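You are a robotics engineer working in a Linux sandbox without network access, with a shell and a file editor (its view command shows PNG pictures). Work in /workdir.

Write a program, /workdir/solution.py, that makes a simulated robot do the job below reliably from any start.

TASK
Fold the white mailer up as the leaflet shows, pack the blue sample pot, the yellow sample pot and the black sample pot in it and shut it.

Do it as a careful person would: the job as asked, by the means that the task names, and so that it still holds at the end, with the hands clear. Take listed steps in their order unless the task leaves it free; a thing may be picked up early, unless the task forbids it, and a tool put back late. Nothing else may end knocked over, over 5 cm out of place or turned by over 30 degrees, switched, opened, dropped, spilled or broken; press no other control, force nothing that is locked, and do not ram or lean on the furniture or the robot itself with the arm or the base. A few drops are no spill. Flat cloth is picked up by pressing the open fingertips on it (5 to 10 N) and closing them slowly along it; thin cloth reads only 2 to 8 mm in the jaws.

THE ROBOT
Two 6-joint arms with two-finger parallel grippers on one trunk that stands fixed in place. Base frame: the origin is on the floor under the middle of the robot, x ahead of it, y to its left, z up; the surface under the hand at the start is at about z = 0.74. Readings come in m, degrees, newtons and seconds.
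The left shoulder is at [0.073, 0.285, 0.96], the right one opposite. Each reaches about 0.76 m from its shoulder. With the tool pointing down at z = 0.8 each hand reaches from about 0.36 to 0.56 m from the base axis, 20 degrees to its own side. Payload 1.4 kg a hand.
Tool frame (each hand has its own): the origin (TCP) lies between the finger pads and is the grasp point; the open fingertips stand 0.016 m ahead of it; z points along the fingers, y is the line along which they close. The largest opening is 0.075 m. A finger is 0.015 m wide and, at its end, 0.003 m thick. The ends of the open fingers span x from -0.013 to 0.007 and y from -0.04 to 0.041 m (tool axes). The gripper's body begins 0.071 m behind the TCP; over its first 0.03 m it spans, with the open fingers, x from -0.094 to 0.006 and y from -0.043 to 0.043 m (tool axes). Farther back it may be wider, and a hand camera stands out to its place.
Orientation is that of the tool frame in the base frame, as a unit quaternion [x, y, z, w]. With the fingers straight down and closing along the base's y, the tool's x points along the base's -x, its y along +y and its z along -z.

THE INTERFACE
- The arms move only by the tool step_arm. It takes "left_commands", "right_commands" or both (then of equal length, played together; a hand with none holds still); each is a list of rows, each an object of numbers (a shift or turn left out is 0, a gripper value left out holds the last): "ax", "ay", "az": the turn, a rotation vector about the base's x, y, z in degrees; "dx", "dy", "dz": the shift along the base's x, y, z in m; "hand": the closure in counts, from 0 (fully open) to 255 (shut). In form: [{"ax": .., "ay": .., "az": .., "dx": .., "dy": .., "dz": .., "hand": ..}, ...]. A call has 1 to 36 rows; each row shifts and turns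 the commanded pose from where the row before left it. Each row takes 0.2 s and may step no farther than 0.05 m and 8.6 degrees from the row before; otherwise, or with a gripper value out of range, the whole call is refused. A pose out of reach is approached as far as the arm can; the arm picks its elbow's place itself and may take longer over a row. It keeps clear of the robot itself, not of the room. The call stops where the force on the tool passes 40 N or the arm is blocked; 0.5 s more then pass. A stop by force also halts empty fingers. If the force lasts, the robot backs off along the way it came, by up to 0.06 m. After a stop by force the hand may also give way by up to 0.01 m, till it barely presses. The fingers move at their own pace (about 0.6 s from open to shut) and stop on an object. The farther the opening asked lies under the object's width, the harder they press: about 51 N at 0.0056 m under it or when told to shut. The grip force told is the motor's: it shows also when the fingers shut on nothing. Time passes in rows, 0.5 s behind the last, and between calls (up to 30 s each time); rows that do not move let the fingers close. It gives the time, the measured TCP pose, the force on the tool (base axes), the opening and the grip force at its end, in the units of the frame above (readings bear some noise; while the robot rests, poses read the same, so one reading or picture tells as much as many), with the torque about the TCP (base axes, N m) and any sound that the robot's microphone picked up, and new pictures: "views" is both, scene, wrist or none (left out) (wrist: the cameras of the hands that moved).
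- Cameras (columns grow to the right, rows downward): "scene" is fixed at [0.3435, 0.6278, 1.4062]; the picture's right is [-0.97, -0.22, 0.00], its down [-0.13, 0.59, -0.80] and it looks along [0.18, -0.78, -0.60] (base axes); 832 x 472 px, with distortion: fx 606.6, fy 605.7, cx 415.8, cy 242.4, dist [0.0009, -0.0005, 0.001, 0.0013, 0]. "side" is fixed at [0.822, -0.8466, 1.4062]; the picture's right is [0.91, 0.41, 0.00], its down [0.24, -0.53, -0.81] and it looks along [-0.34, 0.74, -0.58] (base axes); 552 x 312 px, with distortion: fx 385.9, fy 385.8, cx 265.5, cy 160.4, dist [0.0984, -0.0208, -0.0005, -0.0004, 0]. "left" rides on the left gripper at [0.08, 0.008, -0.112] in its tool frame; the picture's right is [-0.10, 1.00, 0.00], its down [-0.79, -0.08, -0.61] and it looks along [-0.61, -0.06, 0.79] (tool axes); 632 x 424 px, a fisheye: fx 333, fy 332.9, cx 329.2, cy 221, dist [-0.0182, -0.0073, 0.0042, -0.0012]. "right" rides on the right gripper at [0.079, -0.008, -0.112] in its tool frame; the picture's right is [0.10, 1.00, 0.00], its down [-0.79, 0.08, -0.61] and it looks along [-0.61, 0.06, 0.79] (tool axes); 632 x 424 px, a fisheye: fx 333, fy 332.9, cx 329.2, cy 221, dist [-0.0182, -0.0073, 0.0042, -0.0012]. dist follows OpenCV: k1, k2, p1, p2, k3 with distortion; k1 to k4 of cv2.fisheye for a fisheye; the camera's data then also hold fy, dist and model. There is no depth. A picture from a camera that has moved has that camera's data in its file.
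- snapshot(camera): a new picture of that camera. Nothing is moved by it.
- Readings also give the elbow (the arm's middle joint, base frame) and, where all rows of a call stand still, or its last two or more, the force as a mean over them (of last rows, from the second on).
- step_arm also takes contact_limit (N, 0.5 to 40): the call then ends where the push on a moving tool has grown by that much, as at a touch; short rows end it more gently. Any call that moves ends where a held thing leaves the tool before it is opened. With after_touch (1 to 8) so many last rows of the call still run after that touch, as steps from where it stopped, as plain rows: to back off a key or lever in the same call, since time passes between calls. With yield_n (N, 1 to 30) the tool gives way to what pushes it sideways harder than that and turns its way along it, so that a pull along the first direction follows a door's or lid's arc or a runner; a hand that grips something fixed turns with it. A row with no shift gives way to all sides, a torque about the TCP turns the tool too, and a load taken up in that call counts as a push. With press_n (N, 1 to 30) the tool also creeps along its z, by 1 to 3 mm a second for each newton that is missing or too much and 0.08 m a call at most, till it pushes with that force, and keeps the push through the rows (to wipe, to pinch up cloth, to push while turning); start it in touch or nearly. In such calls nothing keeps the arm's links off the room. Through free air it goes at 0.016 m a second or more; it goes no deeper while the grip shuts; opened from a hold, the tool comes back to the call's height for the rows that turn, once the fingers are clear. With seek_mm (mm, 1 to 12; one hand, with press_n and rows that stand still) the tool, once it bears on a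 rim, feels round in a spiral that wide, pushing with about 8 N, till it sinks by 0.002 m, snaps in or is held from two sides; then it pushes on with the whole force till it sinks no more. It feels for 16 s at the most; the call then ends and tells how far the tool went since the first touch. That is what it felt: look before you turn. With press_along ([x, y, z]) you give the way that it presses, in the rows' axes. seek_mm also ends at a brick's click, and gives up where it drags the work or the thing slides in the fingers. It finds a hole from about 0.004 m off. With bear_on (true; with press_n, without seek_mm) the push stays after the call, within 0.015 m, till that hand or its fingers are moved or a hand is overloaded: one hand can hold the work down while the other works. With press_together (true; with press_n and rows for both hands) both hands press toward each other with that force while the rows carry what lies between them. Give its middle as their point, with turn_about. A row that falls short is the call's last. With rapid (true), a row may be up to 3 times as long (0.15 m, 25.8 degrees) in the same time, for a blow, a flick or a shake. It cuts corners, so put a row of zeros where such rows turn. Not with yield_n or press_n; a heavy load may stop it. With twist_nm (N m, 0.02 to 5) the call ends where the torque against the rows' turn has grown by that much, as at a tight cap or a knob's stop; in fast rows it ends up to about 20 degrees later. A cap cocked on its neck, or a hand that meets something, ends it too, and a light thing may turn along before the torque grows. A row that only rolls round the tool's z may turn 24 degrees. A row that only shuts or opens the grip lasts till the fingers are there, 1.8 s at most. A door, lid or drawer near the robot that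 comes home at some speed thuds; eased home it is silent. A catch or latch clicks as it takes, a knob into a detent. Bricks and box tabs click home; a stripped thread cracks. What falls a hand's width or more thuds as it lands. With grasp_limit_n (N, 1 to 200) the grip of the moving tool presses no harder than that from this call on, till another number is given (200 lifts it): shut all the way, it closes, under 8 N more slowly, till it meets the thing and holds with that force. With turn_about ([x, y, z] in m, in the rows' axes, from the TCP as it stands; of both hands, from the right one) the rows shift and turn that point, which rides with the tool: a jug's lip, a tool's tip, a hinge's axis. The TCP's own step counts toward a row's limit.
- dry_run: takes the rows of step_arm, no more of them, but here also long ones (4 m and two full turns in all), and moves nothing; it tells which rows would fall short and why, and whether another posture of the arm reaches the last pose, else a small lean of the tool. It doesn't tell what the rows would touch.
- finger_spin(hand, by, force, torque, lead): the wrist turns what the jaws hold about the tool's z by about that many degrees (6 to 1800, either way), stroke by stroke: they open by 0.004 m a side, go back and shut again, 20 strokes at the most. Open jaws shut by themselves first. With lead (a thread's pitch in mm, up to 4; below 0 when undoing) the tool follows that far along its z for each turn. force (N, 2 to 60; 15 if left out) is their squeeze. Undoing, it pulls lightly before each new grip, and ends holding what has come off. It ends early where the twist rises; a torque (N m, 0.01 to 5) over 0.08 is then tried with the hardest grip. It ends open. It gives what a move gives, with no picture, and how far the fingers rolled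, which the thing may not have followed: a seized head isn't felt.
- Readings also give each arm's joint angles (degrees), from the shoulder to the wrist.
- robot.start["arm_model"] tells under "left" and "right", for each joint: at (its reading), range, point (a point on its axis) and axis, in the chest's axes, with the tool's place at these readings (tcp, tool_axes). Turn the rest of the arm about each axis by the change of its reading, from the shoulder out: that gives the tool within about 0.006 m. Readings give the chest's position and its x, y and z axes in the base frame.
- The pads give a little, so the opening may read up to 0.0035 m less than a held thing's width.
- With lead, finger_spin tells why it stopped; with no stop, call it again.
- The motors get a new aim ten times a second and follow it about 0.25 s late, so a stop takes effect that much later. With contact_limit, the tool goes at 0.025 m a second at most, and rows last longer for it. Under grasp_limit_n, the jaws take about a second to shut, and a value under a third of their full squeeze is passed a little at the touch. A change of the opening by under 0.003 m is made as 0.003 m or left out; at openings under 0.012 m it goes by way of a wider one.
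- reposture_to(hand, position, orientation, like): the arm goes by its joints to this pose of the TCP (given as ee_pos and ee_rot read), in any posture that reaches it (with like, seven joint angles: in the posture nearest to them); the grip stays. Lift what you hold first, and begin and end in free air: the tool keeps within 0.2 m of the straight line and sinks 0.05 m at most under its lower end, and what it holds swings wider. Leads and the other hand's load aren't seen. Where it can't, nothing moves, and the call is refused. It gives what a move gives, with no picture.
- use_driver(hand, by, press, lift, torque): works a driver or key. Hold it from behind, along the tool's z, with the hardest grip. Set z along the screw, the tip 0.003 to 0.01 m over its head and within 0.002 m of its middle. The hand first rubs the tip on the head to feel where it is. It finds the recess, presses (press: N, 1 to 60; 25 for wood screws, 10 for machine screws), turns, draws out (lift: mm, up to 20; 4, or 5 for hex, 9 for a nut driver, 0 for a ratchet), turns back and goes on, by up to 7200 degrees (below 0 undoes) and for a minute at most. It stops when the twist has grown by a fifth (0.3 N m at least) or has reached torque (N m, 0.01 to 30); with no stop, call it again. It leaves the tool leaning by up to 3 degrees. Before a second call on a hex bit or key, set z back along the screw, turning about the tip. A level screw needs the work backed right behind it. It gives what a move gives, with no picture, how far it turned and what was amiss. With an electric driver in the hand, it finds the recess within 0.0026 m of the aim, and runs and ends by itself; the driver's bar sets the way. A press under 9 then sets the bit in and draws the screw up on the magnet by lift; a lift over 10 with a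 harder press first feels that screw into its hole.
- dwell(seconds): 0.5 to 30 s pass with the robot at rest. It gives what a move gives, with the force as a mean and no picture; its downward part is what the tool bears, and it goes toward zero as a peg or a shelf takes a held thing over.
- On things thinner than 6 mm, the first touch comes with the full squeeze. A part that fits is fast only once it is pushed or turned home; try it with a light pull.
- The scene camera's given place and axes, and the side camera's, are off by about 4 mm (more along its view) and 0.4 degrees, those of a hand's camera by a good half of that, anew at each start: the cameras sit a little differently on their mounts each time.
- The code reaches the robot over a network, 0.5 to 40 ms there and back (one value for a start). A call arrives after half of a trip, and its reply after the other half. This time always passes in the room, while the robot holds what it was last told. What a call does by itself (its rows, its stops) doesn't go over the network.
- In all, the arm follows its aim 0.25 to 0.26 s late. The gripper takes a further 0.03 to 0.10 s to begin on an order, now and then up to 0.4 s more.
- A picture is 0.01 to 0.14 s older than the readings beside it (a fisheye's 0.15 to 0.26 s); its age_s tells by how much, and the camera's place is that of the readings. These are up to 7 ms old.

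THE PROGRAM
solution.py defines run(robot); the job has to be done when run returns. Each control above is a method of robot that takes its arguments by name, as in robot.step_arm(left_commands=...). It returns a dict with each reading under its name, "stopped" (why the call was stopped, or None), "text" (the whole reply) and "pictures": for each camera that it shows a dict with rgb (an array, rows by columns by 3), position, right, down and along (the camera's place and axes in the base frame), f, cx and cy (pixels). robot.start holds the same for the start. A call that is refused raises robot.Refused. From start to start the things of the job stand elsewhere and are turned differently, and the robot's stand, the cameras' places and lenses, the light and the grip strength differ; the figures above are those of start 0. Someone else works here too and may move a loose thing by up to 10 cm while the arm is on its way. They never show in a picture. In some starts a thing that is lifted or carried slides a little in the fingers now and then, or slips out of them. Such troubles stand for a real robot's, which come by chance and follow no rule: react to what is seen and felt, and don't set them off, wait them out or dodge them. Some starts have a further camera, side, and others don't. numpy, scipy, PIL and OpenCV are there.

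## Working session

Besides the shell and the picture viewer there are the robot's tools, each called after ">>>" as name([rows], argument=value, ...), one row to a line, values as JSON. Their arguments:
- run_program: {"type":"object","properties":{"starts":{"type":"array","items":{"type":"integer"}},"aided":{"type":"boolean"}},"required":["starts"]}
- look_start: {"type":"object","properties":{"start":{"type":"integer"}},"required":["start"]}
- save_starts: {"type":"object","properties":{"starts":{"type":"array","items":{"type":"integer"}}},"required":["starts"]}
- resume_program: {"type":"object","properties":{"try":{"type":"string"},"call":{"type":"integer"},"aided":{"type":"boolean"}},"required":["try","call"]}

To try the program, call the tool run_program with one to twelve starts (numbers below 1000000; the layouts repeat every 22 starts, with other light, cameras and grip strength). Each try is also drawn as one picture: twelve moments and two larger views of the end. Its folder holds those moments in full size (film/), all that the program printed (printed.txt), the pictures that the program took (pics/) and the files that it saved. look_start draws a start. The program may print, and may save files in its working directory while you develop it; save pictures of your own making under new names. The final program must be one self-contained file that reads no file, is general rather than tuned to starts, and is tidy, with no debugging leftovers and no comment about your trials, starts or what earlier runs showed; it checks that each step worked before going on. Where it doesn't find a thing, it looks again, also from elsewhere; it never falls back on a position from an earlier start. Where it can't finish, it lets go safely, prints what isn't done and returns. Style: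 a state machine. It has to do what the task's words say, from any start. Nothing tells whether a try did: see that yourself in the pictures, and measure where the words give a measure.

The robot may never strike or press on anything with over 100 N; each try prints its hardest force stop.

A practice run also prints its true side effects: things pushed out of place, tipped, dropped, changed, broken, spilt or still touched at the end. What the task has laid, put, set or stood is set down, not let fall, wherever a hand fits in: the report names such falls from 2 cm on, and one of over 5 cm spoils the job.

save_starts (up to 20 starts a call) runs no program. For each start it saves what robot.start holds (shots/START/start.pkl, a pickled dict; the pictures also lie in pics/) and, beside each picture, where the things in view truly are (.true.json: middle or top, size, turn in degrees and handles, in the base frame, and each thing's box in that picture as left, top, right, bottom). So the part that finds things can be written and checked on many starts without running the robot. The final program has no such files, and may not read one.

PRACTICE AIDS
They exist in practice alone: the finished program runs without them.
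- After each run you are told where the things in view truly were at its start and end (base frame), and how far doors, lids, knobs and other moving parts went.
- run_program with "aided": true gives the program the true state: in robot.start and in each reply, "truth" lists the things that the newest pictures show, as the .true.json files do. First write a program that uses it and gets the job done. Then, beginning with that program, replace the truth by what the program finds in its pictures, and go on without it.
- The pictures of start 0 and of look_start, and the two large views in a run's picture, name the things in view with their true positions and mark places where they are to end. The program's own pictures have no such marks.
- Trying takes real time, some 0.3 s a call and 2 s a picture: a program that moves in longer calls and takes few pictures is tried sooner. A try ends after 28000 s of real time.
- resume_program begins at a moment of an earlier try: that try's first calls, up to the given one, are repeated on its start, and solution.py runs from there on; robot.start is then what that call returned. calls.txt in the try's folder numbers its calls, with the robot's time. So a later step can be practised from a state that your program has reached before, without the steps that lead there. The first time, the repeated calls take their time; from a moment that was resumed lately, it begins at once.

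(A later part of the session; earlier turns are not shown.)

```bash
cd /workdir; cat src/p4_job.py | head -520
```

```text
# ---------------------------------------------------------------- places on the mailer

class Cut:
    """An upright plane across a hinge, with u outward from the origin and z up from the table.

    The jaws close along u. A hand leans outward by lean; finger is 1 for the outer fingertip,
    -1 for the inner one and 0 for the middle, with the fingers gap apart.
    """

    def __init__(self, box, origin, outward, heading, pitch=0):
        self.frame = box @ Frame((*origin, 0), rz(outward))
        self.heading, self.pitch = heading - outward, pitch

    def lever(self, finger, gap):
        return TIP + [0, np.sign(tool(self.heading)[0, 1]) * finger * gap / 2, 0]

    def way(self, point, lean, finger=0, gap=0, jaws=None, push=None, pitch=None):
        axes = ry(lean) @ tool(self.heading, self.pitch if pitch is None else pitch)
        push = None if push is None else (push[0], 0, push[1])
        return way(self.frame, (point[0], 0, point[1]), axes, jaws, push,
                   lever=self.lever(finger, gap))

    def locate(self, pose, finger=0, gap=0):
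        return (self.frame.inv() @ pose @ self.lever(finger, gap))[::2]


def on_flap(angle, radius):
    """In a cut, the point of a flap at that radius from its hinge."""
    return polar(angle, radius) + [0, CARD / 2]


def on_inner_wall(outer, top, inner, radius, below):
    """In a cut, a point of the inner wall, or below its outer face, for these hinge angles."""
    slope = outer + top + inner
    return (on_flap(outer, 63) + polar(outer + top, 6.9) + polar(slope, radius)
            + polar(slope - 90, below))


LID_HINGE = np.array([61.5, 0.0, 64.5])
UPRIGHT_LID = Mailer(Frame(), {'back wall': 90}).frames()['lid']


def lowered(box, angle):
    """The mailer's frame, turned along with a lid that is lowered from upright by the angle."""
    return box @ Frame(LID_HINGE - ry(-angle) @ LID_HINGE, ry(-angle))


def under(lid):
    """The mailer's frame below such a turned one."""
    return on_table(*(lid @ LID_HINGE - rz(lid.yaw) @ LID_HINGE)[:2], lid.yaw)


def astride_lid(lid, hand, x, y, gap, jaws=None, push=None, up=68, pitch=72):
    """A hand that comes from its side of the lid, with its front fingertip at x and y."""
    m = SIDE[hand]
    axes = tool(-90 * m, pitch)
    lever = TIP - [0, np.sign(axes[0, 1]) * gap / 2, 0]
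    push = None if push is None else (push[0], m * push[1], 0)
    return way(lid, (x, m * y, LID_HINGE[2] + up), axes, jaws, push, lever=lever)


def azimuth(hand, point):
    return np.degrees(np.arctan2(point[1] - 285 * SIDE[hand], point[0] - 70))


def stretch(points):
    """How far points on the table are from the nearer shoulder."""
    return np.hypot(points[..., 0] - 70, abs(points[..., 1]) - 285)


def span(pitch):
    """The stretch at which a hand with that pitch still takes a pot with ease."""
    return 468 + 4.1 * pitch


# ---------------------------------------------------------------- the job

GRASP = np.array([-5.5, 0.0, 6.0])  # where a pot's cap sits between the pads
CAP = 18.0  # the height of that point on a standing pot
FULL = 200  # no limit on the squeeze
SETTLE = 6  # seconds in which a held crease takes its set
MIDDLE = (55, 0, 0)  # of the flat blank
BERTHS = {'blue': (22, 29, 4, 42), 'yellow': (22, -29, -4, 42), 'black': (-20, 0, 0, 20)}

# For the right hand, mirrored for the left: x, y, height, heading, pitch and roll.
CALIBRATION = [(300, -190, 140, 60, -10, 0), (390, -70, 110, 40, 5, 0), (320, -40, 70, 90, 25, -15),
               (310, 0, 90, 10, 10, 20), (390, 10, 60, 115, 25, -15), (450, -30, 70, 60, 30, 0),
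               (500, -110, 60, 20, 25, -20), (510, -100, 90, 100, 10, -25),
               (410, -190, 55, 90, 20, 0), (350, -150, 100, 70, -15, 10),
               (410, -170, 60, 10, 15, 20), (440, -80, 60, 125, 15, -20),
               (350, -80, 70, -15, 0, 0)]

# For the left hand, mirrored for the right: x, y, heading and pitch.
OVERLOOKS = [(330, 260, 60, 12), (410, 330, 5, 28), (345, 300, -20, 5), (410, 250, -15, 28),
             (410, 380, 20, 28)]

# Places on the flat blank where a fingertip can press to slide it.
SPOTS = np.array([(x, m * y, 0) for m in (1, -1) for x, y in (
    (0, 60), (-35, 125), (35, 125), (0, 190), (-92, 55), (-92, 115), (93, 55), (93, 115),
    (150, 50), (215, 50), (195, 105), (268, 40))] + [(0, 0, 0), (93, 0, 0), (185, 0, 0)], float)


class Job:
    """A state machine: each state is a method that gives the name of the next state."""
    VISITS = 8

    def __init__(self, robot):
        self.bot = Bot(robot)
        self.state = 'survey'
        self.visits = Counter()
        self.mailer = self.table = self.carrying = None
        self.pots, self.lid_in, self.packed, self.latched = {}, {}, [], []
        self.first = self.hand = 'right'
        self.holding, self.rolled, self.fast = set(), set(), set()

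    def run(self):
        while self.state != 'done':
            self.visits[self.state, self.hand] += 1
            if self.visits[self.state, self.hand] > self.VISITS:
                raise Stuck('it kept failing')
            try:
                self.state = getattr(self, self.state)()
            except Setback as setback:
                print(f'{self.state}: {setback}')
                self.let_go()

    # ------------------------------------------------------------ looking

    @property
    def box(self):
        return on_table(*self.mailer.pose.p[:2], self.mailer.pose.yaw)

    @property
    def lid(self):
        return self.mailer.frames()['lid'] @ UPRIGHT_LID.inv()

    def angle(self, hinge):
        return self.mailer.angles[hinge]

    def expect(self, angles=None, pose=None):
        self.mailer = self.mailer.changed(pose, angles)

    def park(self, *hands):
        self.bot.both({hand: [way(WORLD, (330, 360 * SIDE[hand], 160), tool(0, 15), OPEN)]
                       for hand in hands}, step=45, turn=8.4)

    def overlook(self, x, y, heading, pitch):
        """Pictures of the whole table, with each hand over its side."""
        self.bot.both({hand: [way(WORLD, (x, m * y, 190), tool(m * heading, pitch), OPEN), PAUSE]
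                       for hand, m in SIDE.items()}, step=45, turn=8.4)
        return [self.bot.picture(camera) for camera in (*HANDS, 'scene')]

    def viewpoint(self, hand, place, higher=0):
        """A pose from which the hand's camera sees that place past the fingers."""
        heading = -60 * SIDE[hand]
        x, y = place[:2] - polar(heading, 170 + higher)
        return way(WORLD, (np.clip(x, 260, 430), y, 190 + higher), tool(heading, 28), OPEN)

    def fit(self, pictures, mailer, doubts):
        """How well the hands' pictures bear out the mailer that fits best, and that mailer."""
        loose = np.array([15, 15, 0.3, 0.003, 0.003, 0.15])
        if self.holding:
            loose[2:5] = 2, 0.03, 0.03
        slack = {name: 4.0 for name in set(HINGES) - self.fast if abs(mailer.angles[name]) > 5}
        slack |= dict.fromkeys(doubts, 8.0)
        mailer = refine(pictures, mailer, loose, slack, (16, 10, 6, 4, 2))[0]
        for hinge, (low, high) in doubts.items():
            mailer = scan(pictures, mailer, hinge, low, high)
        mailer = refine(pictures, mailer, loose, slack, (5, 4, 3, 2, 2))[0]
        return support(pictures[:2], mailer)[0], mailer

    def look(self, doubts=None, still=()):
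        """Finds the mailer anew; doubts gives the ranges of the hinges that may stand anyhow.

        Hands that hold the mailer or are named in still take their pictures where they are.
        """
        free = [hand for hand in HANDS if hand not in self.holding and hand not in still]
        expected = self.mailer.changed(self.box)
        for higher in (0, 40, 80):
            if free:
                self.bot.both({hand: [self.viewpoint(hand, self.box.p, higher), PAUSE]
                               for hand in free}, step=45, turn=8.4)
            pictures = [self.bot.picture(hand) for hand in HANDS]
            share, mailer = self.fit(pictures, expected, doubts or {})
            if share < 0.63:
                more = pictures + [self.bot.picture('scene')]
                moved = search(more, expected, 120 + higher, 30 + 2 * higher, 10)
                share, mailer = max((share, mailer), self.fit(more, moved, doubts or {}),
                                    key=lambda fit: fit[0])
            if share > 0.52:
                self.mailer = mailer
                return pictures
        raise Setback('the mailer was not found')

    def find_pots(self):
        """Finds the pots that are not packed yet, and the table with what else stands on it."""
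        points = grid(150, 800, -650, 650, 2.5, POT_HEIGHT)
        inside = (abs(self.box.inv() @ points)[..., :2] < [70, 100]).all(-1)
        pictures = self.overlook(*OVERLOOKS[0])
        for pose in OVERLOOKS[1:]:
            pictures += self.overlook(*pose)
            table = self.table or Table(pictures, self.mailer, ())
            allowed = (table.value(table.inside, points) > 5) & (stretch(points) < 700) & ~inside
            found = {colour: find_pot(pictures, colour, points, 2.5, allowed)
                     for colour in POTS if colour not in self.packed}
            self.pots = {colour: place for colour, (place, score) in found.items() if score > 0.2}
            if all(score > 0.4 for _, score in found.values()):
                break
        if len(self.pots) < len(found):
            raise Setback('a pot was not found')
        self.table = self.table or Table(pictures, self.mailer, self.pots.values())

    # ------------------------------------------------------------ handling

    def release(self, hand, back=75):
        """Opens a hand where it is and draws it back along its fingers."""
        pose = self.bot.pose(hand)
        self.bot.move(hand, Way(pose, min(self.bot.width(hand) + 26, OPEN)), PAUSE,
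                      Way(pose @ Frame((0, 0, -back))), squeeze=FULL)
        self.holding.discard(hand)

    def let_go(self):
        """Frees both hands and takes them clear of everything."""
        for hand in HANDS:
            for _ in range(2):
                try:
                    if hand == self.carrying:
                        pose = self.bot.pose(hand)
                        self.bot.move(hand, way(WORLD, (*(pose @ GRASP)[:2], CAP + CARD), pose.R,
                                                lever=GRASP), step=10)
                    self.carrying = None if hand == self.carrying else self.carrying
                    self.release(hand, 60)
                    pose = self.bot.pose(hand)
                    self.bot.move(hand, Way(Frame((*pose.p[:2], max(pose.p[2], TABLE + 140)),
                                                  pose.R)))
                    self.park(hand)
                    break
                except Setback:
                    self.carrying = None if hand == self.carrying else self.carrying
        self.holding.clear()

    def grip_card(self, hand, what, squeeze=FULL, layers=1):
        if not 0.8 < self.bot.grip(hand, squeeze) < 4 * layers + 2:
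            raise Setback(f'the {what} is not in the jaws')

    def bearing(self, hand, place, least):
        """A heading, and the lowest pitch from least on, at which a hand can take a pot."""
        for pitch in range(least, 52, 3):
            for heading in azimuth(hand, place) + np.array([0, 30, -30, 60, -60]):
                if stretch(place) < span(pitch) + 10 and self.bot.reaches(
                        hand, way(WORLD, (*place, 50), tool(heading, pitch), lever=GRASP)):
                    return heading, pitch
        raise Setback('a pot is out of reach')

    def pick(self, colour, least):
        """Takes a pot, after a look from just above it. Gives the hand and its pitch."""
        place = self.pots.pop(colour)
        hand = 'left' if place[1] > 0 else 'right'

        def grasp(back, height, opening=None, step=None):
            return way(WORLD, (*(place - polar(heading, back)), height), tool(heading, pitch),
                       opening, step=step, lever=GRASP)

        for _ in range(4):
            heading, pitch = self.bearing(hand, place, least)
            self.bot.move(hand, grasp(20, 85, OPEN), PAUSE, squeeze=FULL)
            points = grid(*place[0] + [-130, 130], *place[1] + [-130, 130], 1.5, POT_HEIGHT)
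            before, (place, score) = place, find_pot([self.bot.picture(hand)], colour, points, 1.5)
            if score < 0.2:
                raise Setback(f'the {colour} pot is not where it was seen')
            if np.linalg.norm(place - before) < 20:
                break
        self.bot.move(hand, grasp(0, 55), grasp(0, CAP, step=12))
        if not 20 < self.bot.grip(hand, 25) < 47:
            raise Setback(f'the {colour} pot is not in the jaws')
        self.carrying = hand
        return hand, pitch

    def carry(self, hand, *ways):
        self.bot.move(hand, *ways)
        if self.bot.width(hand) < 20:
            self.carrying = None
            raise Setback('the pot slipped out')

    def slide(self, path):
        """Slides the flat blank along a list of poses, as far as two fingertips can follow it."""
        spots = np.array([pose @ SPOTS for pose in path])
        on_top = (self.table.value(self.table.inside, spots) > 20) & (spots[..., 0] > 300)
        left, right = (on_top & (spots[..., 1] * m > -100)
                       & (np.linalg.norm(spots[..., :2] - [70, 285 * m], axis=2) < 490)
                       for m in (1, -1))
        apart = spots[:, :, None, 1] - spots[:, None, :, 1] > 140
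        lasts = np.cumprod(left[:, :, None] & right[:, None] & apart, 0).sum(0)
        spans = np.minimum(np.linalg.norm(SPOTS[:, None] - SPOTS, axis=2), 300)
        pair = np.unravel_index(np.argmax(lasts + spans / 400), lasts.shape)
        last = lasts[pair] - 1
        if last < 1:
            raise Stuck('the blank is out of reach')

        def touch(hand, k, height=0, push=None):
            place = spots[k, pair[HANDS.index(hand)], :2]
            axes = tool(-15 * SIDE[hand], np.interp(place[0], [300, 380], [3, 15]))
            return way(WORLD, (*place, CARD + height), axes, 0, push)

        def miss(hand, k):
            return (touch(hand, k).pose @ TIP - self.bot.pose(hand) @ TIP) * [1, 1, 0]

        down = (0, 0, -5)
        self.bot.both({hand: [touch(hand, 0, 60), touch(hand, 0, 11)] for hand in HANDS})
        self.bot.both({hand: [touch(hand, 0), touch(hand, 0, 0, down)] for hand in HANDS}, step=5)
        start = {hand: miss(hand, 0) for hand in HANDS}
        self.bot.both({hand: [touch(hand, k, 0, down) for k in range(1, last + 1)]
                       for hand in HANDS})
        for _ in range(2):
            lag = {hand: miss(hand, last) - start[hand] for hand in HANDS}
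            if max(map(np.linalg.norm, lag.values())) > 4:
                self.bot.both({hand: [Way(Frame(lag[hand]) @ self.bot.aim(hand))]
                               for hand in HANDS}, step=8)
        self.bot.both({hand: [Way(self.bot.pose(hand)), touch(hand, last, 15),
                              touch(hand, last, 70)] for hand in HANDS}, step=20)
        self.expect(pose=path[last])

    def prise(self, hand, cut, length, angle):
        """Pins a flat flap's hinge under one finger, hooks its edge with the other and rolls up."""
        edge = polar(angle, length)[0] + 4
        u, lean, down = max(edge - OPEN, -8), 4 if angle < 3 else 0, (0, -20)
        gap = edge - u
        self.bot.move(hand, cut.way((u, 75), 2, -1, gap, gap), cut.way((u, 13), 2, -1, gap))
        self.bot.move(hand, cut.way((u, CARD), lean, -1, gap),
                      cut.way((u, CARD), lean, -1, gap, push=down), step=6)
        gap = self.bot.grip(hand, 12)
        pin = (cut.locate(self.bot.pose(hand), -1, gap)[0], CARD)
        for roll, turn, squeeze in ((15, 2.5, 7), (36, 5, 12)):
            pitch = roll / 3.6
            self.bot.move(hand, jaws(0), cut.way(pin, -roll, -1, gap, None, down, pitch),
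                          turn=turn, squeeze=squeeze)
            gap = self.bot.width(hand)
            if gap < length - 7:
                break
        self.bot.move(hand, cut.way(pin, -roll, -1, gap, OPEN, down, pitch),
                      cut.way(pin, -0.7 * roll, -1, OPEN, None, (0, -10), pitch),
                      cut.way((pin[0], 8), -0.5 * roll, -1, OPEN, pitch=pitch),
                      cut.way((pin[0], 45), 0, -1, OPEN), PAUSE, squeeze=FULL)

    def bend(self, hand, cut, length, angle, to, rest, pitch, hold):
        """Takes a raised flap by its faces, bends it over and lets it spring back to rest."""
        cut.pitch, gap = pitch, 28
        lean = min(50, 90 - angle)
        along, across = polar(90 - lean), polar(180 - lean)
        edge = on_flap(angle, length) + polar(angle - 90, CARD / 2) - 2 * across
        lowest = 4.5 + 5.5 * np.sin(np.radians(pitch)) * along[1]
        depth = min((edge[1] - lowest) / along[1], length - 20)
        self.bot.move(hand, cut.way(edge + 22 * along + [0, 15], lean, 1, gap, gap),
                      cut.way(edge + 12 * along, lean, 1, gap))
        self.bot.move(hand, cut.way(edge - depth * along, lean, 1, gap), step=8)
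        self.bot.move(hand, *[
            cut.way(on_flap(angle + (90 - lean - angle) * share, length) - depth * along
                    + (1 - share) * across * gap / 2, lean, jaws=gap)
            for share, gap in ((0, 18), (0.15, 10), (0.4, 3), (0.7, 0), (1, 0), (1, 0))],
            squeeze=FULL)
        if self.bot.width(hand) < 0.8:
            raise Setback('the flap is not in the jaws')
        radius = length - depth
        for start, end, lag, press, more in ((90 - lean, 90, 5, 5, 0),
                                             (90, to, (to - 90) / 5, 7, 5)):
            self.bot.move(hand, *[
                cut.way(on_flap(a, radius), 90 - a - lag * share, push=(0, -press),
                        pitch=pitch + more)
                for share in np.linspace(0.2, 1, 5) for a in [start + (end - start) * share]],
                turn=5)
        if hold:
            self.bot.wait(hold)
        self.bot.move(hand, *[cut.way(on_flap(a, radius), 90 - a)
                              for a in np.linspace(to, rest, 4)[1:]], jaws(24), PAUSE)
        clear = on_flap(rest, length + 25)
        self.bot.move(hand, cut.way(clear, 90 - rest), cut.way(clear + [0, 30], 0))

    def crease(self, hinge, hand, place, length, to, enough, pitch, hold):
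        """Creases a flap that starts flat on the table, till it rests at enough degrees."""
        rest = (0.647 if hold else 0.57) * (to - 12)
        self.look({hinge: (0, 100)})
        for _ in range(7):
            angle, cut = self.angle(hinge), Cut(self.box, *place)
            if angle >= enough:
                return
            if angle < 17:
                self.prise(hand, cut, length, max(angle, 0))
                self.expect({hinge: angle + 10})
                self.look({hinge: (0, 45)}, still=[hand])
            else:
                self.park(OTHER[hand])
                self.bend(hand, cut, length, angle, to, rest, pitch, hold)
                self.expect({hinge: rest})
                self.look({hinge: (0, 110)})
        raise Setback(f'the {hinge} does not stay up')

    def at_front_wall(self, box, hand, height, opening=None, push=None, step=None):
        m = SIDE[hand]
        return way(box, (-61.5, 62 * m, height), tool(-90 * m, 30), opening, push, step)

    def hold_front_wall(self, hand):
        if hand not in self.holding:
            self.bot.move(hand, self.at_front_wall(self.box, hand, 110, 34),
                          self.at_front_wall(self.box, hand, 38, step=15))
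            self.grip_card(hand, 'front wall')
            self.holding.add(hand)

    def hold_side_wall(self, hand):
        """Holds the mailer down by a finished side."""
        def at(back=0, opening=None, push=None, step=None):
            x, z = np.array([25, 28]) + polar(132, back)
            return way(self.box, (x, 89.8 * SIDE[hand], z), tool(0, 42), opening, push, step)

        self.bot.move(hand, at(85, 35), at(step=15))
        self.grip_card(hand, 'side wall', 40, layers=3)
        self.holding.add(hand)
        self.bot.move(hand, at(push=(0, 0, -9)), step=10)

    def held_lid(self, hand):
        return self.bot.pose(hand) @ self.lid_in[hand]

    def grip_lid(self, hand):
        self.grip_card(hand, 'lid', layers=3)
        lid = self.held_lid(OTHER[hand]) if OTHER[hand] in self.holding else self.lid
        self.lid_in[hand] = self.bot.pose(hand).inv() @ lid
        self.holding.add(hand)
        self.bot.relax(hand)

    def bend_wing(self, hand):
        """Takes a flat wing by its faces and bends it in, while the other hand holds the lid."""
        m, lid = SIDE[hand], self.held_lid(OTHER[hand])
        start = max(self.angle(hand + ' wing'), 0)

        def at(angle, radius=32, opening=None, step=None):
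            x, y = np.array([61.5, 82]) + polar(90 + angle, radius)
            height = LID_HINGE[2] + 66 + (radius - 32) / np.tan(np.radians(66))
            return way(lid, (x, m * y, height), tool(m * (angle - 90), 66), opening, step=step)

        self.bot.move(hand, at(start, 100, 28), at(start, step=20))
        self.grip_card(hand, 'wing', 20)
        self.bot.move(hand, *[at(angle) for angle in np.linspace(start, 108, 9)[1:]], turn=6)
        self.bot.move(hand, at(91), at(73), at(56), jaws(24), PAUSE, at(56, 90), squeeze=FULL)

    def pinch_wings(self, lid, *hands):
        """Sweeps bent wings flat on the lid with a fingertip, and keeps hold of wing and lid."""
        def sweep(*stages, **options):
            self.bot.both({hand: [astride_lid(lid, hand, x, y, gap, gap * (gap > 4), (0, -push))
                                  for x, y, gap, push in stages] + [PAUSE] for hand in hands},
                          **options)

        sweep((48, 168, 24, 0), (48, 165, 64, 0), (48, 122, 64, 0), squeeze=FULL)
        sweep((39, 105, 64, 0), (34, 92, 64, 0.8), (32, 82, 60, 2.2), (33, 71, 52, 3.2),
              (35, 60, 42, 4), (38, 52, 28, 4), (43, 48, 20, 3.5), (48, 46, 14, 2.5), step=7)
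        sweep((57, 46, 4, 1.5), step=6, squeeze=10)
        for hand in hands:
            self.expect({hand + ' wing': 172})
            self.grip_lid(hand)

    def swing_lid(self, box, angle):
        """Turns the lid that the right hand holds about its hinge."""
        grip = self.lid_in['right'].inv()
        self.bot.move('right', *[Way(lowered(box, shut) @ grip)
                                 for shut in np.linspace(self.angle('lid'), angle, 7)[1:]], turn=4)
        self.expect({'lid': angle}, box)

    def leave_lid(self, hand, x=42.5, gap=26):
        """Opens a hand on the lid, with its front finger at x, and draws it out sideways."""
        lid = self.held_lid(hand)
        y = abs((lid.inv() @ self.bot.pose(hand) @ TIP)[1])
        self.bot.move(hand, astride_lid(lid, hand, x, y, gap, gap), PAUSE,
                      astride_lid(lid, hand, x, 110, gap)._replace(step=12),
                      astride_lid(lid, hand, x, 150, gap, up=85, pitch=55), squeeze=FULL)
        self.holding.discard(hand)

    def workplace(self, y):
        return on_table(min(380, self.table.far - 315), y, 0)

    def sweep(self):
        """The poses by which the flat blank gets sideways, keeping short of what stands behind."""
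        m = 1 if wrap(self.box.yaw) > 0 else -1
        goal = on_table(min(400, self.table.far - 255), -90 * m, 90 * m)
        path = [self.box.toward(goal, share, MIDDLE) for share in np.linspace(0, 1, 11)]
        limit = max(self.table.far - 20, (self.box @ OUTLINE)[:, 0].max())
        return [Frame((min(limit - (pose @ OUTLINE)[:, 0].max(), 0), 0, 0)) @ pose for pose in path]

    def out_of_the_way(self, points, colour, margin=0):
        """Where a pot is clear of the blank and the hands at work, and within reach for packing."""
        x, y = points[..., 0] - margin, abs(points[..., 1]) - margin
        clear = (x > 370) & (y > np.interp(x, [460, 480, 530, 560], [405, 345, 345, 300]))
        for pose in self.sweep():
            flat = pose.inv() @ points
            clear &= ~np.any([within(panel, flat, 40 + margin) for panel in PANELS.values()], 0)
        return clear & (stretch(points) < span(BERTHS[colour][3]) - margin)

    # ------------------------------------------------------------ states

    def survey(self):
        """Finds the flat blank."""
        self.park(*HANDS)
        pictures = [self.bot.picture('scene')]
        for pose in [None] + OVERLOOKS:
            pictures += self.overlook(*pose) if pose else []
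            mailer = search(pictures, Mailer(on_table(440, 30, 0)), 256, 180, 16)
            self.mailer = refine(pictures, mailer, [30, 30, 0.1, 0.001, 0.001, 0.2], {},
                                 (24, 16, 10, 6, 4, 2, 2))[0]
            share, count = support(pictures, self.mailer)
            if share > 0.6 and count > 150:
                self.expect(dict.fromkeys(HINGES, 0.0), self.box)
                return 'calibrate'
        raise Stuck('the mailer was not found')

    def calibrate(self):
        """Learns where the hands truly are from their cameras' views of the blank."""
        fixed = [0.01] * 3 + [1e-4] * 3
        for hand in HANDS:
            arm, m, good = self.bot.arms[hand], -SIDE[hand], 0
            arm.forget()
            targets = [way(WORLD, (x, m * y, z), tool(m * heading, pitch, m * roll), OPEN * (k % 2))
                       for k, (x, y, z, heading, pitch, roll) in enumerate(CALIBRATION)]
            views = [self.viewpoint(hand, np.array([390, 90 * m * k])) for k in (-1, 0, 1)]
```

```bash
cd /workdir; sed -n 520,960p src/p4_job.py
```

```text
            views = [self.viewpoint(hand, np.array([390, 90 * m * k])) for k in (-1, 0, 1)]
            for target in views + targets:
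                self.bot.move(hand, target, PAUSE, PAUSE)
                picture = self.bot.picture(hand)
                for reaches in ((12, 8, 5, 3, 2, 2), (45, 30, 30, 20, 12, 8, 5, 3, 2, 2)):
                    mailer, twists, remaining = refine([picture], self.mailer, fixed,
                                                       dict.fromkeys(HINGES, 0.3), reaches)
                    share, count = support([picture], mailer)
                    if share > 0.85 and count > 40:
                        arm.learn(self.bot.camera_effects(hand), twists[0], remaining[0])
                        good += 1
                        break
            self.park(hand)
            if good < 7:
                return 'survey'
        before = self.box
        self.look()
        shift = before.twist_to(self.box)
        unmoved = np.linalg.norm(shift[:3]) < 4 and abs(np.degrees(shift[5])) < 1.2
        return 'clear_pots' if unmoved else 'survey'

    def clear_pots(self):
        """Sets aside one pot that stands where the blank or the hands will pass."""
        self.find_pots()
        for colour in sorted(self.pots, key=lambda colour: self.pots[colour][0]):
            place = self.pots[colour]
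            if self.out_of_the_way(np.r_[place, TABLE], colour):
                continue
            points = Table.POINTS
            good = (self.out_of_the_way(points, colour, 12) & (self.table.room > 35)
                    & (points[..., 1] * place[1] > 0) & (stretch(points) < span(15)))
            for other in self.pots.keys() - {colour}:
                good &= np.linalg.norm(points[..., :2] - self.pots[other], axis=-1) > 78
            if not good.any():
                continue
            goal = min(points[good][:, :2], key=lambda p: np.hypot(p[0] - 585, abs(p[1]) - 395))
            hand, pitch = self.pick(colour, 15)

            def over(height, step=None):
                return way(WORLD, (*goal, CAP + height), tool(azimuth(hand, goal), pitch),
                           step=step, lever=GRASP)

            self.carry(hand, Way(Frame((0, 0, 40)) @ self.bot.pose(hand)), over(40))
            self.carry(hand, over(-1, step=10))
            self.carrying = None
            self.bot.move(hand, jaws(OPEN), PAUSE, over(80), squeeze=FULL)
            return 'clear_pots'
        return 'turn_blank'

    def turn_blank(self):
        """Slides the blank sideways on, so that one hand reaches each of its ends."""
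        self.look()
        path = self.sweep()
        error = self.box.twist_to(path[-1])
        if np.linalg.norm(error[:3]) > 18 or abs(np.degrees(error[5])) > 7:
            self.slide(path)
            return 'turn_blank'
        self.first = self.hand = 'right' if self.box.yaw > 0 else 'left'
        return 'raise_front_wall'

    def raise_front_wall(self):
        m = -SIDE[self.first]
        self.crease('front wall', self.first, ((-61.5, 35 * m), 180, -90 * m), 62.8,
                    to=143, enough=78, pitch=20, hold=SETTLE)
        return 'face_mailer'

    def face_mailer(self):
        """Tows the mailer round by its front wall till that faces the robot."""
        hand, m, box = self.first, -SIDE[self.first], self.box
        goal = self.workplace(-75 * m) @ Frame(R=rz(3 * m))
        error = box.twist_to(goal)
        if np.linalg.norm(error[:3]) < 25 and abs(np.degrees(error[5])) < 9:
            return 'fold_back_ear'
        corner = np.array([-61.5, -70 * m, 38])

        def at(pose, height=0, opening=None, step=None):
            return way(pose, corner + [0, 0, height], tool(-90 * m), opening, step=step)

        self.park(OTHER[hand])
        self.bot.move(hand, at(box, 70, 40), at(box, step=15))
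        self.grip_card(hand, 'front wall')
        self.bot.move(hand, *[at(box.toward(goal, share, corner))
                              for share in np.linspace(0, 1, 7)[1:]], step=15, turn=5)
        self.bot.move(hand, jaws(30), PAUSE, at(goal, 70))
        self.expect(pose=goal)
        self.look()
        return 'face_mailer'

    def fold_back_ear(self):
        m = SIDE[self.hand]
        self.crease(self.hand + ' back ear', self.hand, ((88, 90 * m), 90 * m, 0), 56,
                    to=143, enough=76, pitch=23, hold=SETTLE)
        return 'fold_front_ear'

    def fold_front_ear(self):
        hand, m, hinge = self.hand, SIDE[self.hand], self.hand + ' front ear'
        if self.visits['fold_front_ear', hand] > 1:
            self.look({hinge: (0, 110)})
        start, box = self.angle(hinge) + 8, self.box
        if start > 86:
            return 'crease_side_flap'

        def at(angle, height=34, opening=None, behind=0):
            place = np.array([-61.5, 90 * m]) + polar(m * (90 - angle + behind), 36)
            axes = tool(m * (90 - angle), np.interp(angle, [60, 150], [0, 25]))
            return way(box, (*place, height), axes, opening)

        self.hold_front_wall(OTHER[hand])
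        self.bot.move(hand, at(start, 110, 40, 18), at(start, behind=18)._replace(step=15))
        self.bot.move(hand, at(start, opening=0), PAUSE, PAUSE, squeeze=FULL)
        if self.bot.width(hand) < 0.8:
            raise Setback('the ear is not in the jaws')
        self.bot.move(hand, *[at(angle) for angle in np.linspace(start, 150, 12)[1:]])
        self.bot.wait(SETTLE)
        self.bot.move(hand, *[at(angle) for angle in np.linspace(150, 86, 5)[1:]],
                      jaws(24), PAUSE, at(86, 110))
        self.expect({hinge: 86})
        return 'fold_front_ear'

    def crease_side_flap(self):
        """Tips the mailer to get a finger under a side flap, and breaks that one's creases."""
        hand, holder, m = self.hand, OTHER[self.hand], SIDE[self.hand]
        outer, top = hand + ' outer wall', hand + ' wall top'
        if self.visits['crease_side_flap', hand] > 1:
            self.look({outer: (0, 75), top: (0, 60)})
        if self.angle(outer) > 30:
            return 'shift_mailer'
        self.hold_front_wall(holder)
        box = self.box
        cut = Cut(box, (-35, 93.2 * m), 90 * m, 0, 10)

        def push(outer, top, inner, lean, force=0, radius=32):
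            return cut.way(on_inner_wall(outer, top, inner, radius, 4), lean,
                           push=polar(outer + top + inner + 90, force))

        def wall(height, push=None, step=None):
            return self.at_front_wall(box, holder, height, push=push, step=step)

        self.bot.both({hand: [cut.way((150, 110), 30, jaws=0), cut.way((152, 30), 50),
                              cut.way((146, 9), 50)], holder: [wall(74, step=8)]})
        self.bot.move(hand, cut.way((116, 8), 50), step=10)
        self.bot.both({hand: [push(angle, 0, 0, 50, 0, radius)
                              for angle, radius in ((8, 42), (14, 38), (20, 34), (26, 32))],
                       holder: [wall(62), wall(50), wall(38), wall(38, (0, 0, -11))]})
        self.bot.move(hand, push(40, 5, 4, 50, 1), push(55, 6, 5, 42, 1), push(72, 6, 5, 32, 1),
                      push(90, 7, 6, 22, 2), step=12)
        for angles, force in (((20, 12), 4), ((40, 10), 4), ((62, 9), 3)):
            self.bot.move(hand, push(90, *angles, 20, force), step=6)
        self.bot.move(hand, push(85, 40, 0, 20), push(65, 30, 0, 30), push(45, 25, 0, 35),
                      push(25, 25, 0, 35, radius=42), cut.way((185, 130), 30))
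        self.bot.move(holder, wall(38))
        self.expect({outer: 46, top: 20})
        self.park(hand)
        return 'crease_side_flap'

    def shift_mailer(self):
        """Tows the mailer over to the other hand's side, or to the middle when both are done."""
        holder, last = OTHER[self.hand], self.hand != self.first
        goal = self.workplace(0 if last else 90 * SIDE[holder])
        self.hold_front_wall(holder)
        self.park(self.hand)
        self.bot.move(holder, self.at_front_wall(goal, holder, 38), step=15)
        self.bot.move(holder, jaws(30), PAUSE, self.at_front_wall(goal, holder, 110))
        self.holding.clear()
        self.expect(pose=goal)
        self.hand = holder
        return 'raise_back_wall' if last else 'fold_back_ear'

    def raise_back_wall(self):
        """Raises the back wall by its ears, hand over hand, and holds it upright."""
        self.look({'back wall': (0, 90)})
        box, start = self.box, max(self.angle('back wall'), 0)
        first, holder = self.hand, OTHER[self.hand]

        def ear(hand, angle, pitch, opening=None, back=0, press=0, step=None):
            x, z = on_flap(angle, 27) + polar(angle + 90, 34) + polar(90 + pitch, back)
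            return way(box, (61.5 + x, 90 * SIDE[hand], z), tool(0, pitch), opening,
                       (0, 0, -press), step)

        def take(hand, angle, pitch):
            self.bot.move(hand, ear(hand, angle, pitch, 35, 80), ear(hand, angle, pitch, step=15))
            self.grip_card(hand, 'ear')
            self.holding.add(hand)

        if start < 40:
            self.park(holder)
            take(first, start, start)
            self.bot.move(first, *[ear(first, angle, angle, press=2)
                                   for angle in np.linspace(start, 44, 5)[1:]], turn=5)
            start = 44
        take(holder, start, start - 47)
        if first in self.holding:
            self.bot.move(first, jaws(30), PAUSE, ear(first, 44, 35, back=70))
            self.holding.discard(first)
        self.park(first)
        path, goal = [], on_table(392, 0, 0)
        for share, press in ((0.25, 3), (0.5, 4), (0.75, 6), (1, 10)):
            angle, box = start + (92 - start) * share, self.box.toward(goal, share)
            path.append(ear(holder, angle, min(angle - 47, 42), press=press))
        self.bot.move(holder, *path, turn=5)
        self.expect({'back wall': 90}, goal)
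        return 'roll_side'

    def roll_side(self):
        """Rolls a side flap over the ears and down inside, and stays astride it."""
        hand, m = self.hand, SIDE[self.hand]
        if not self.holding:
            if not self.latched:
                return 'raise_back_wall'
            self.look()
            self.hold_side_wall(OTHER[hand])
        self.look({hand + ' outer wall': (20, 90)})
        self.bot.clicks = 0
        cut = Cut(self.box, (-24, 93.2 * m), 90 * m, 0, 20)

        def push(outer, top, inner, lean, gap=0, force=0):
            point = on_inner_wall(outer, top, inner, 35, CARD / 2 if gap else 4)
            return cut.way(point, lean, -1, gap, gap, polar(outer + top + inner + 90, force))

        if hand in self.rolled:
            # The flap has sprung back curled: stand it up between the open jaws.
            self.bot.move(hand, cut.way((64, 120), 0, 1, OPEN, OPEN), cut.way((64, 52), 0, 1, OPEN),
                          squeeze=FULL)
            self.bot.move(hand, cut.way((2, 52), 0, 1, OPEN), cut.way((2, 56), 25, 1, OPEN),
                          cut.way((2, 56), 25, 1, 44, 44), step=10, turn=5)
        else:
            self.bot.move(hand, cut.way((185, 130), 35, jaws=0), push(28, 25, 0, 40), squeeze=FULL)
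            self.bot.move(hand, push(45, 28, 0, 40), push(65, 32, 2, 35), push(88, 40, 4, 30, 0, 1),
                          step=12)
            self.bot.move(hand, push(90, 58, 8, 12, 40, 1.5), push(90, 88, 10, 0, 64, 2),
                          push(90, 95, 25, 0, 60, 3), step=6, turn=4)
        self.rolled.add(hand)
        self.expect({hand + ' wall top': 50, hand + ' inner wall': 62})
        self.bot.move(hand, push(90, 95, 42, 0, 44, 2), step=6, turn=4)
        self.bot.move(hand, *[cut.way((8, z), 0, 1, gap, gap, (0, -3))
                              for z, gap in ((24, 40), (7, 38))], step=6)
        self.bot.move(hand, *[cut.way((u, z), 0, 1, gap, gap) for u, z, gap in (
            (4, 8, 30), (2, 12, 24), (2.5, 18, 16))], PAUSE, step=6)
        return 'latch_side'

    def latch_side(self):
        """Pinches the double wall and drags it down till both tabs click."""
        hand, m = self.hand, SIDE[self.hand]
        if not self.holding:
            return 'roll_side'
        cut = Cut(self.box, (-24, 93.2 * m), 90 * m, 0, 20)
        for squeeze in (11, 14, 8, 18, 6):
            self.bot.grip(hand, squeeze)
            u, z = cut.locate(self.bot.pose(hand))
            # Rocking makes the outer pad slip, so that the inner one draws the tabs down.
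            self.bot.move(hand, *[
                cut.way((u, z - drop), 0, push=(0, -press), pitch=pitch)
                for drop, press, pitch in ((5, 10, 20), (8, 15, 13), (10, 16, 21), (11, 16, 14))],
                step=5, turn=3)
            self.bot.move(hand, cut.way((u, cut.locate(self.bot.pose(hand))[1] + 4), 0))
            if self.bot.clicks >= 2:
                break
            self.bot.move(hand, jaws(14), PAUSE, cut.way((u, 28), 0), squeeze=FULL)
        self.bot.move(hand, jaws(26), PAUSE, cut.way((u, 110), 0), squeeze=FULL)
        if self.bot.clicks < 2:
            raise Setback('the tabs did not click home')
        angles = {hand + ' outer wall': 90, hand + ' wall top': 85, hand + ' inner wall': 95,
                  hand + ' front ear': 90, hand + ' back ear': 90,
                  'front wall': 90, 'back wall': 90}
        self.expect(angles)
        self.fast |= angles.keys()
        self.latched.append(hand)
        self.park(hand)
        self.release(OTHER[hand])
        self.hand = OTHER[hand]
        return 'roll_side' if len(self.latched) < 2 else 'pack_pots'

    def pack_pots(self):
        """Puts the next pot in."""
        pictures, box = self.look(), self.box
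        points = grid(-90, 90, -115, 115, 1.5, POT_HEIGHT + CARD) - WORLD.p
        inside = (abs(points[..., :2]) < [45, 70]).all(-1)
        self.packed = [colour for colour in POTS
                       if find_pot(pictures, colour, box @ points, 1.5, inside)[1] > 0.12]
        if len(self.packed) == len(POTS):
            return 'take_lid'
        colour = next(colour for colour in POTS if colour not in self.packed)
        if colour not in self.pots:
            self.find_pots()
        self.park(*HANDS)
        x, y, heading, pitch = BERTHS[colour]
        hand, pitch = self.pick(colour, pitch)

        def at(height, y=y, back=0, step=None):
            return way(box, (x - back, y, CAP + CARD + height), tool(heading, pitch), step=step,
                       lever=GRASP)

        beside, above = at(78, 230 * SIDE[hand], 10), at(78, back=4)
        self.carry(hand, Way(Frame((0, 0, 40)) @ self.bot.pose(hand)), beside)
        self.carry(hand, above, at(30, back=4, step=15))
        self.carry(hand, at(8, back=3, step=8), at(-1, step=4))
        self.carrying = None
        self.bot.move(hand, jaws(50), PAUSE, at(30, back=2, step=10), above, at(100, back=30),
                      squeeze=FULL)
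        return 'pack_pots'

    def take_lid(self):
        """Takes hold of the lid with the right hand."""
        self.look({'lid': (-15, min(self.angle('lid') + 30, 90)), 'right wing': (0, 110),
                   'left wing': (0, 110)})
        lid = self.lid
        if self.angle('lid') > 66:
            return 'shut_lid'
        self.park(*HANDS)
        if self.angle('right wing') > 25:
            self.pinch_wings(lid, *HANDS)
            return 'check_wings'
        self.bot.move('right', astride_lid(lid, 'right', 46.5, 175, 30, 30, up=90),
                      astride_lid(lid, 'right', 46.5, 145, 30),
                      astride_lid(lid, 'right', 46.5, 64, 30)._replace(step=20))
        self.grip_lid('right')
        return 'fold_wings'

    def fold_wings(self):
        """Folds each wing while the other hand holds the lid."""
        if not self.holding:
            return 'take_lid'
        for hand in HANDS:
            if hand in self.holding:
                self.leave_lid(hand)
            if self.angle(hand + ' wing') < 25:
                self.bend_wing(hand)
            self.pinch_wings(self.held_lid(OTHER[hand]), hand)
        return 'check_wings'

    def check_wings(self):
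        """Leaves the lid to the right hand, and sees that both wings are folded."""
        if not self.holding:
            return 'take_lid'
        self.bot.move('right', jaws(14), PAUSE,
                      astride_lid(self.held_lid('left'), 'right', 51, 63, 14, up=66), PAUSE,
                      step=8, squeeze=FULL)
        self.grip_lid('right')
        self.leave_lid('left')
        self.swing_lid(under(self.held_lid('right')), 0)
        self.expect({'left wing': 103})
        self.look({'right wing': (0, 175), 'left wing': (0, 115)})
        self.lid_in['right'] = self.bot.pose('right').inv() @ self.lid
        if self.angle('right wing') > 150 and self.angle('left wing') > 88:
            return 'tuck_in'
        self.park('left')
        return 'fold_wings'

    def tuck_in(self):
        """Lowers the lid, bends the tuck flap behind the front wall and lets the wall keep it."""
        if not self.holding:
            return 'take_lid'
        box, bias = on_table(440, 50, 12), np.zeros(3)
        grip = self.lid_in['right'].inv()

        def on_tuck_flap(lid, angle, off=3, radius=34):
            x, z = np.array([61.5, 184]) + polar(90 + angle, radius) + polar(angle, off)
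            return lid @ (x, -35, z)

        def stage(shut, angle, pitch, force=0, off=3, radius=34):
            lid = lowered(box, shut)
            point, pose = on_tuck_flap(lid, angle, off, radius), lid @ grip
            push = -force * lid.R @ np.insert(polar(angle), 1, 0)
            brace = -(push @ box.R[:, 0]) * box.R[:, 0]
            return (way(Frame(), point + bias, box.R @ tool(0, pitch), 0, push),
                    Way(pose, force=brace, lever=pose.inv() @ point))

        def advance(*stages):
            left, right = zip(*[stage(*values) for values in stages])
            self.bot.both({'left': left, 'right': right}, step=12)
            error = (on_tuck_flap(self.held_lid('right'), stages[-1][1])
                     - self.bot.pose('left') @ TIP)
            bias[:] += error - (error @ box.R[:, 1]) * box.R[:, 1]
            if np.linalg.norm(bias) > 45:
                raise Setback('the tuck flap does not bend')

        self.park('left')
        self.bot.move('right', *[Way(lowered(self.box.toward(box, share), self.angle('lid')) @ grip)
                                 for share in (0.33, 0.67, 1)], step=12)
        self.swing_lid(box, 58)
        self.expect({'tuck flap': 45})
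        self.bot.move('left', way(box, (-70, 140, 190), tool(0, 10), 0),
                      stage(57, 0, 10, off=30)[0], stage(57, 0, 10)[0]._replace(step=10))
        advance((57, 20, 12, 1.2), (57, 40, 15, 2))
        advance((57, 60, 20, 2.6), (57, 80, 30, 3.3), (57, 100, 40, 4.5))
        for _ in range(2):
            advance((57, 125, 50, 5))
        advance((63, 125, 50, 5), (69, 121, 50, 5))
        bias[:] = 0
        advance((70, 100, 50, 1), (70, 95, 50, 0, 18, 29))
        self.expect({'lid': 69, 'tuck flap': 103}, under(self.held_lid('right')))
        return 'shut_lid'

    def shut_lid(self):
        """Takes the lid over with a fingertip and presses it home."""
        box = self.box

        def on_lid(shut, off=0, press=0, step=None):
            return way(Frame(), lowered(box, shut) @ (63 + off, 0, LID_HINGE[2] + 98),
                       box.R @ tool(0, 15), 0, (0, 0, -press), step)

        if self.holding:
            self.bot.move('left', way(box, (-75, 0, 125), tool(0, 30)), on_lid(70, 15),
                          on_lid(70, press=1.5, step=6))
            self.leave_lid('right', 49, 36)
        else:
            self.bot.move('left', on_lid(self.angle('lid'), 50), on_lid(self.angle('lid'), 10))
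        self.bot.move('left', *[on_lid(shut, press=2) for shut in (75, 80, 85)],
                      on_lid(90, press=8), step=5)
        self.bot.wait(SETTLE)
        self.bot.move('left', on_lid(90), on_lid(90, 20), on_lid(90, 70), step=10)
        self.expect({'lid': 90, 'tuck flap': 90, 'left wing': 100, 'right wing': 100})
        return 'check'

    def check(self):
        """Sees that the lid stays down with the wings inside, and presses it again if in doubt."""
        self.bot.wait(SETTLE)
        self.look({'lid': (30, 93), 'left wing': (-36, 102), 'right wing': (-36, 102)})
        self.park(*HANDS)
        if self.angle('lid') < 66:
            self.expect({'tuck flap': 55})
            return 'take_lid'
        if min(self.angle(hand + ' wing') for hand in HANDS) < 0:
            raise Stuck('a wing has stayed outside')
        enough = 86 if self.visits['check', self.hand] == 1 else 79
        return 'done' if self.angle('lid') > enough else 'shut_lid'


def run(robot):
    job = Job(robot)
    try:
        job.run()
        print('The mailer is folded, packed and shut.')
    except (Stuck, robot.Refused) as reason:
        print(f'Not done, from the step {job.state} on: {reason}.')
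        job.let_go()
```

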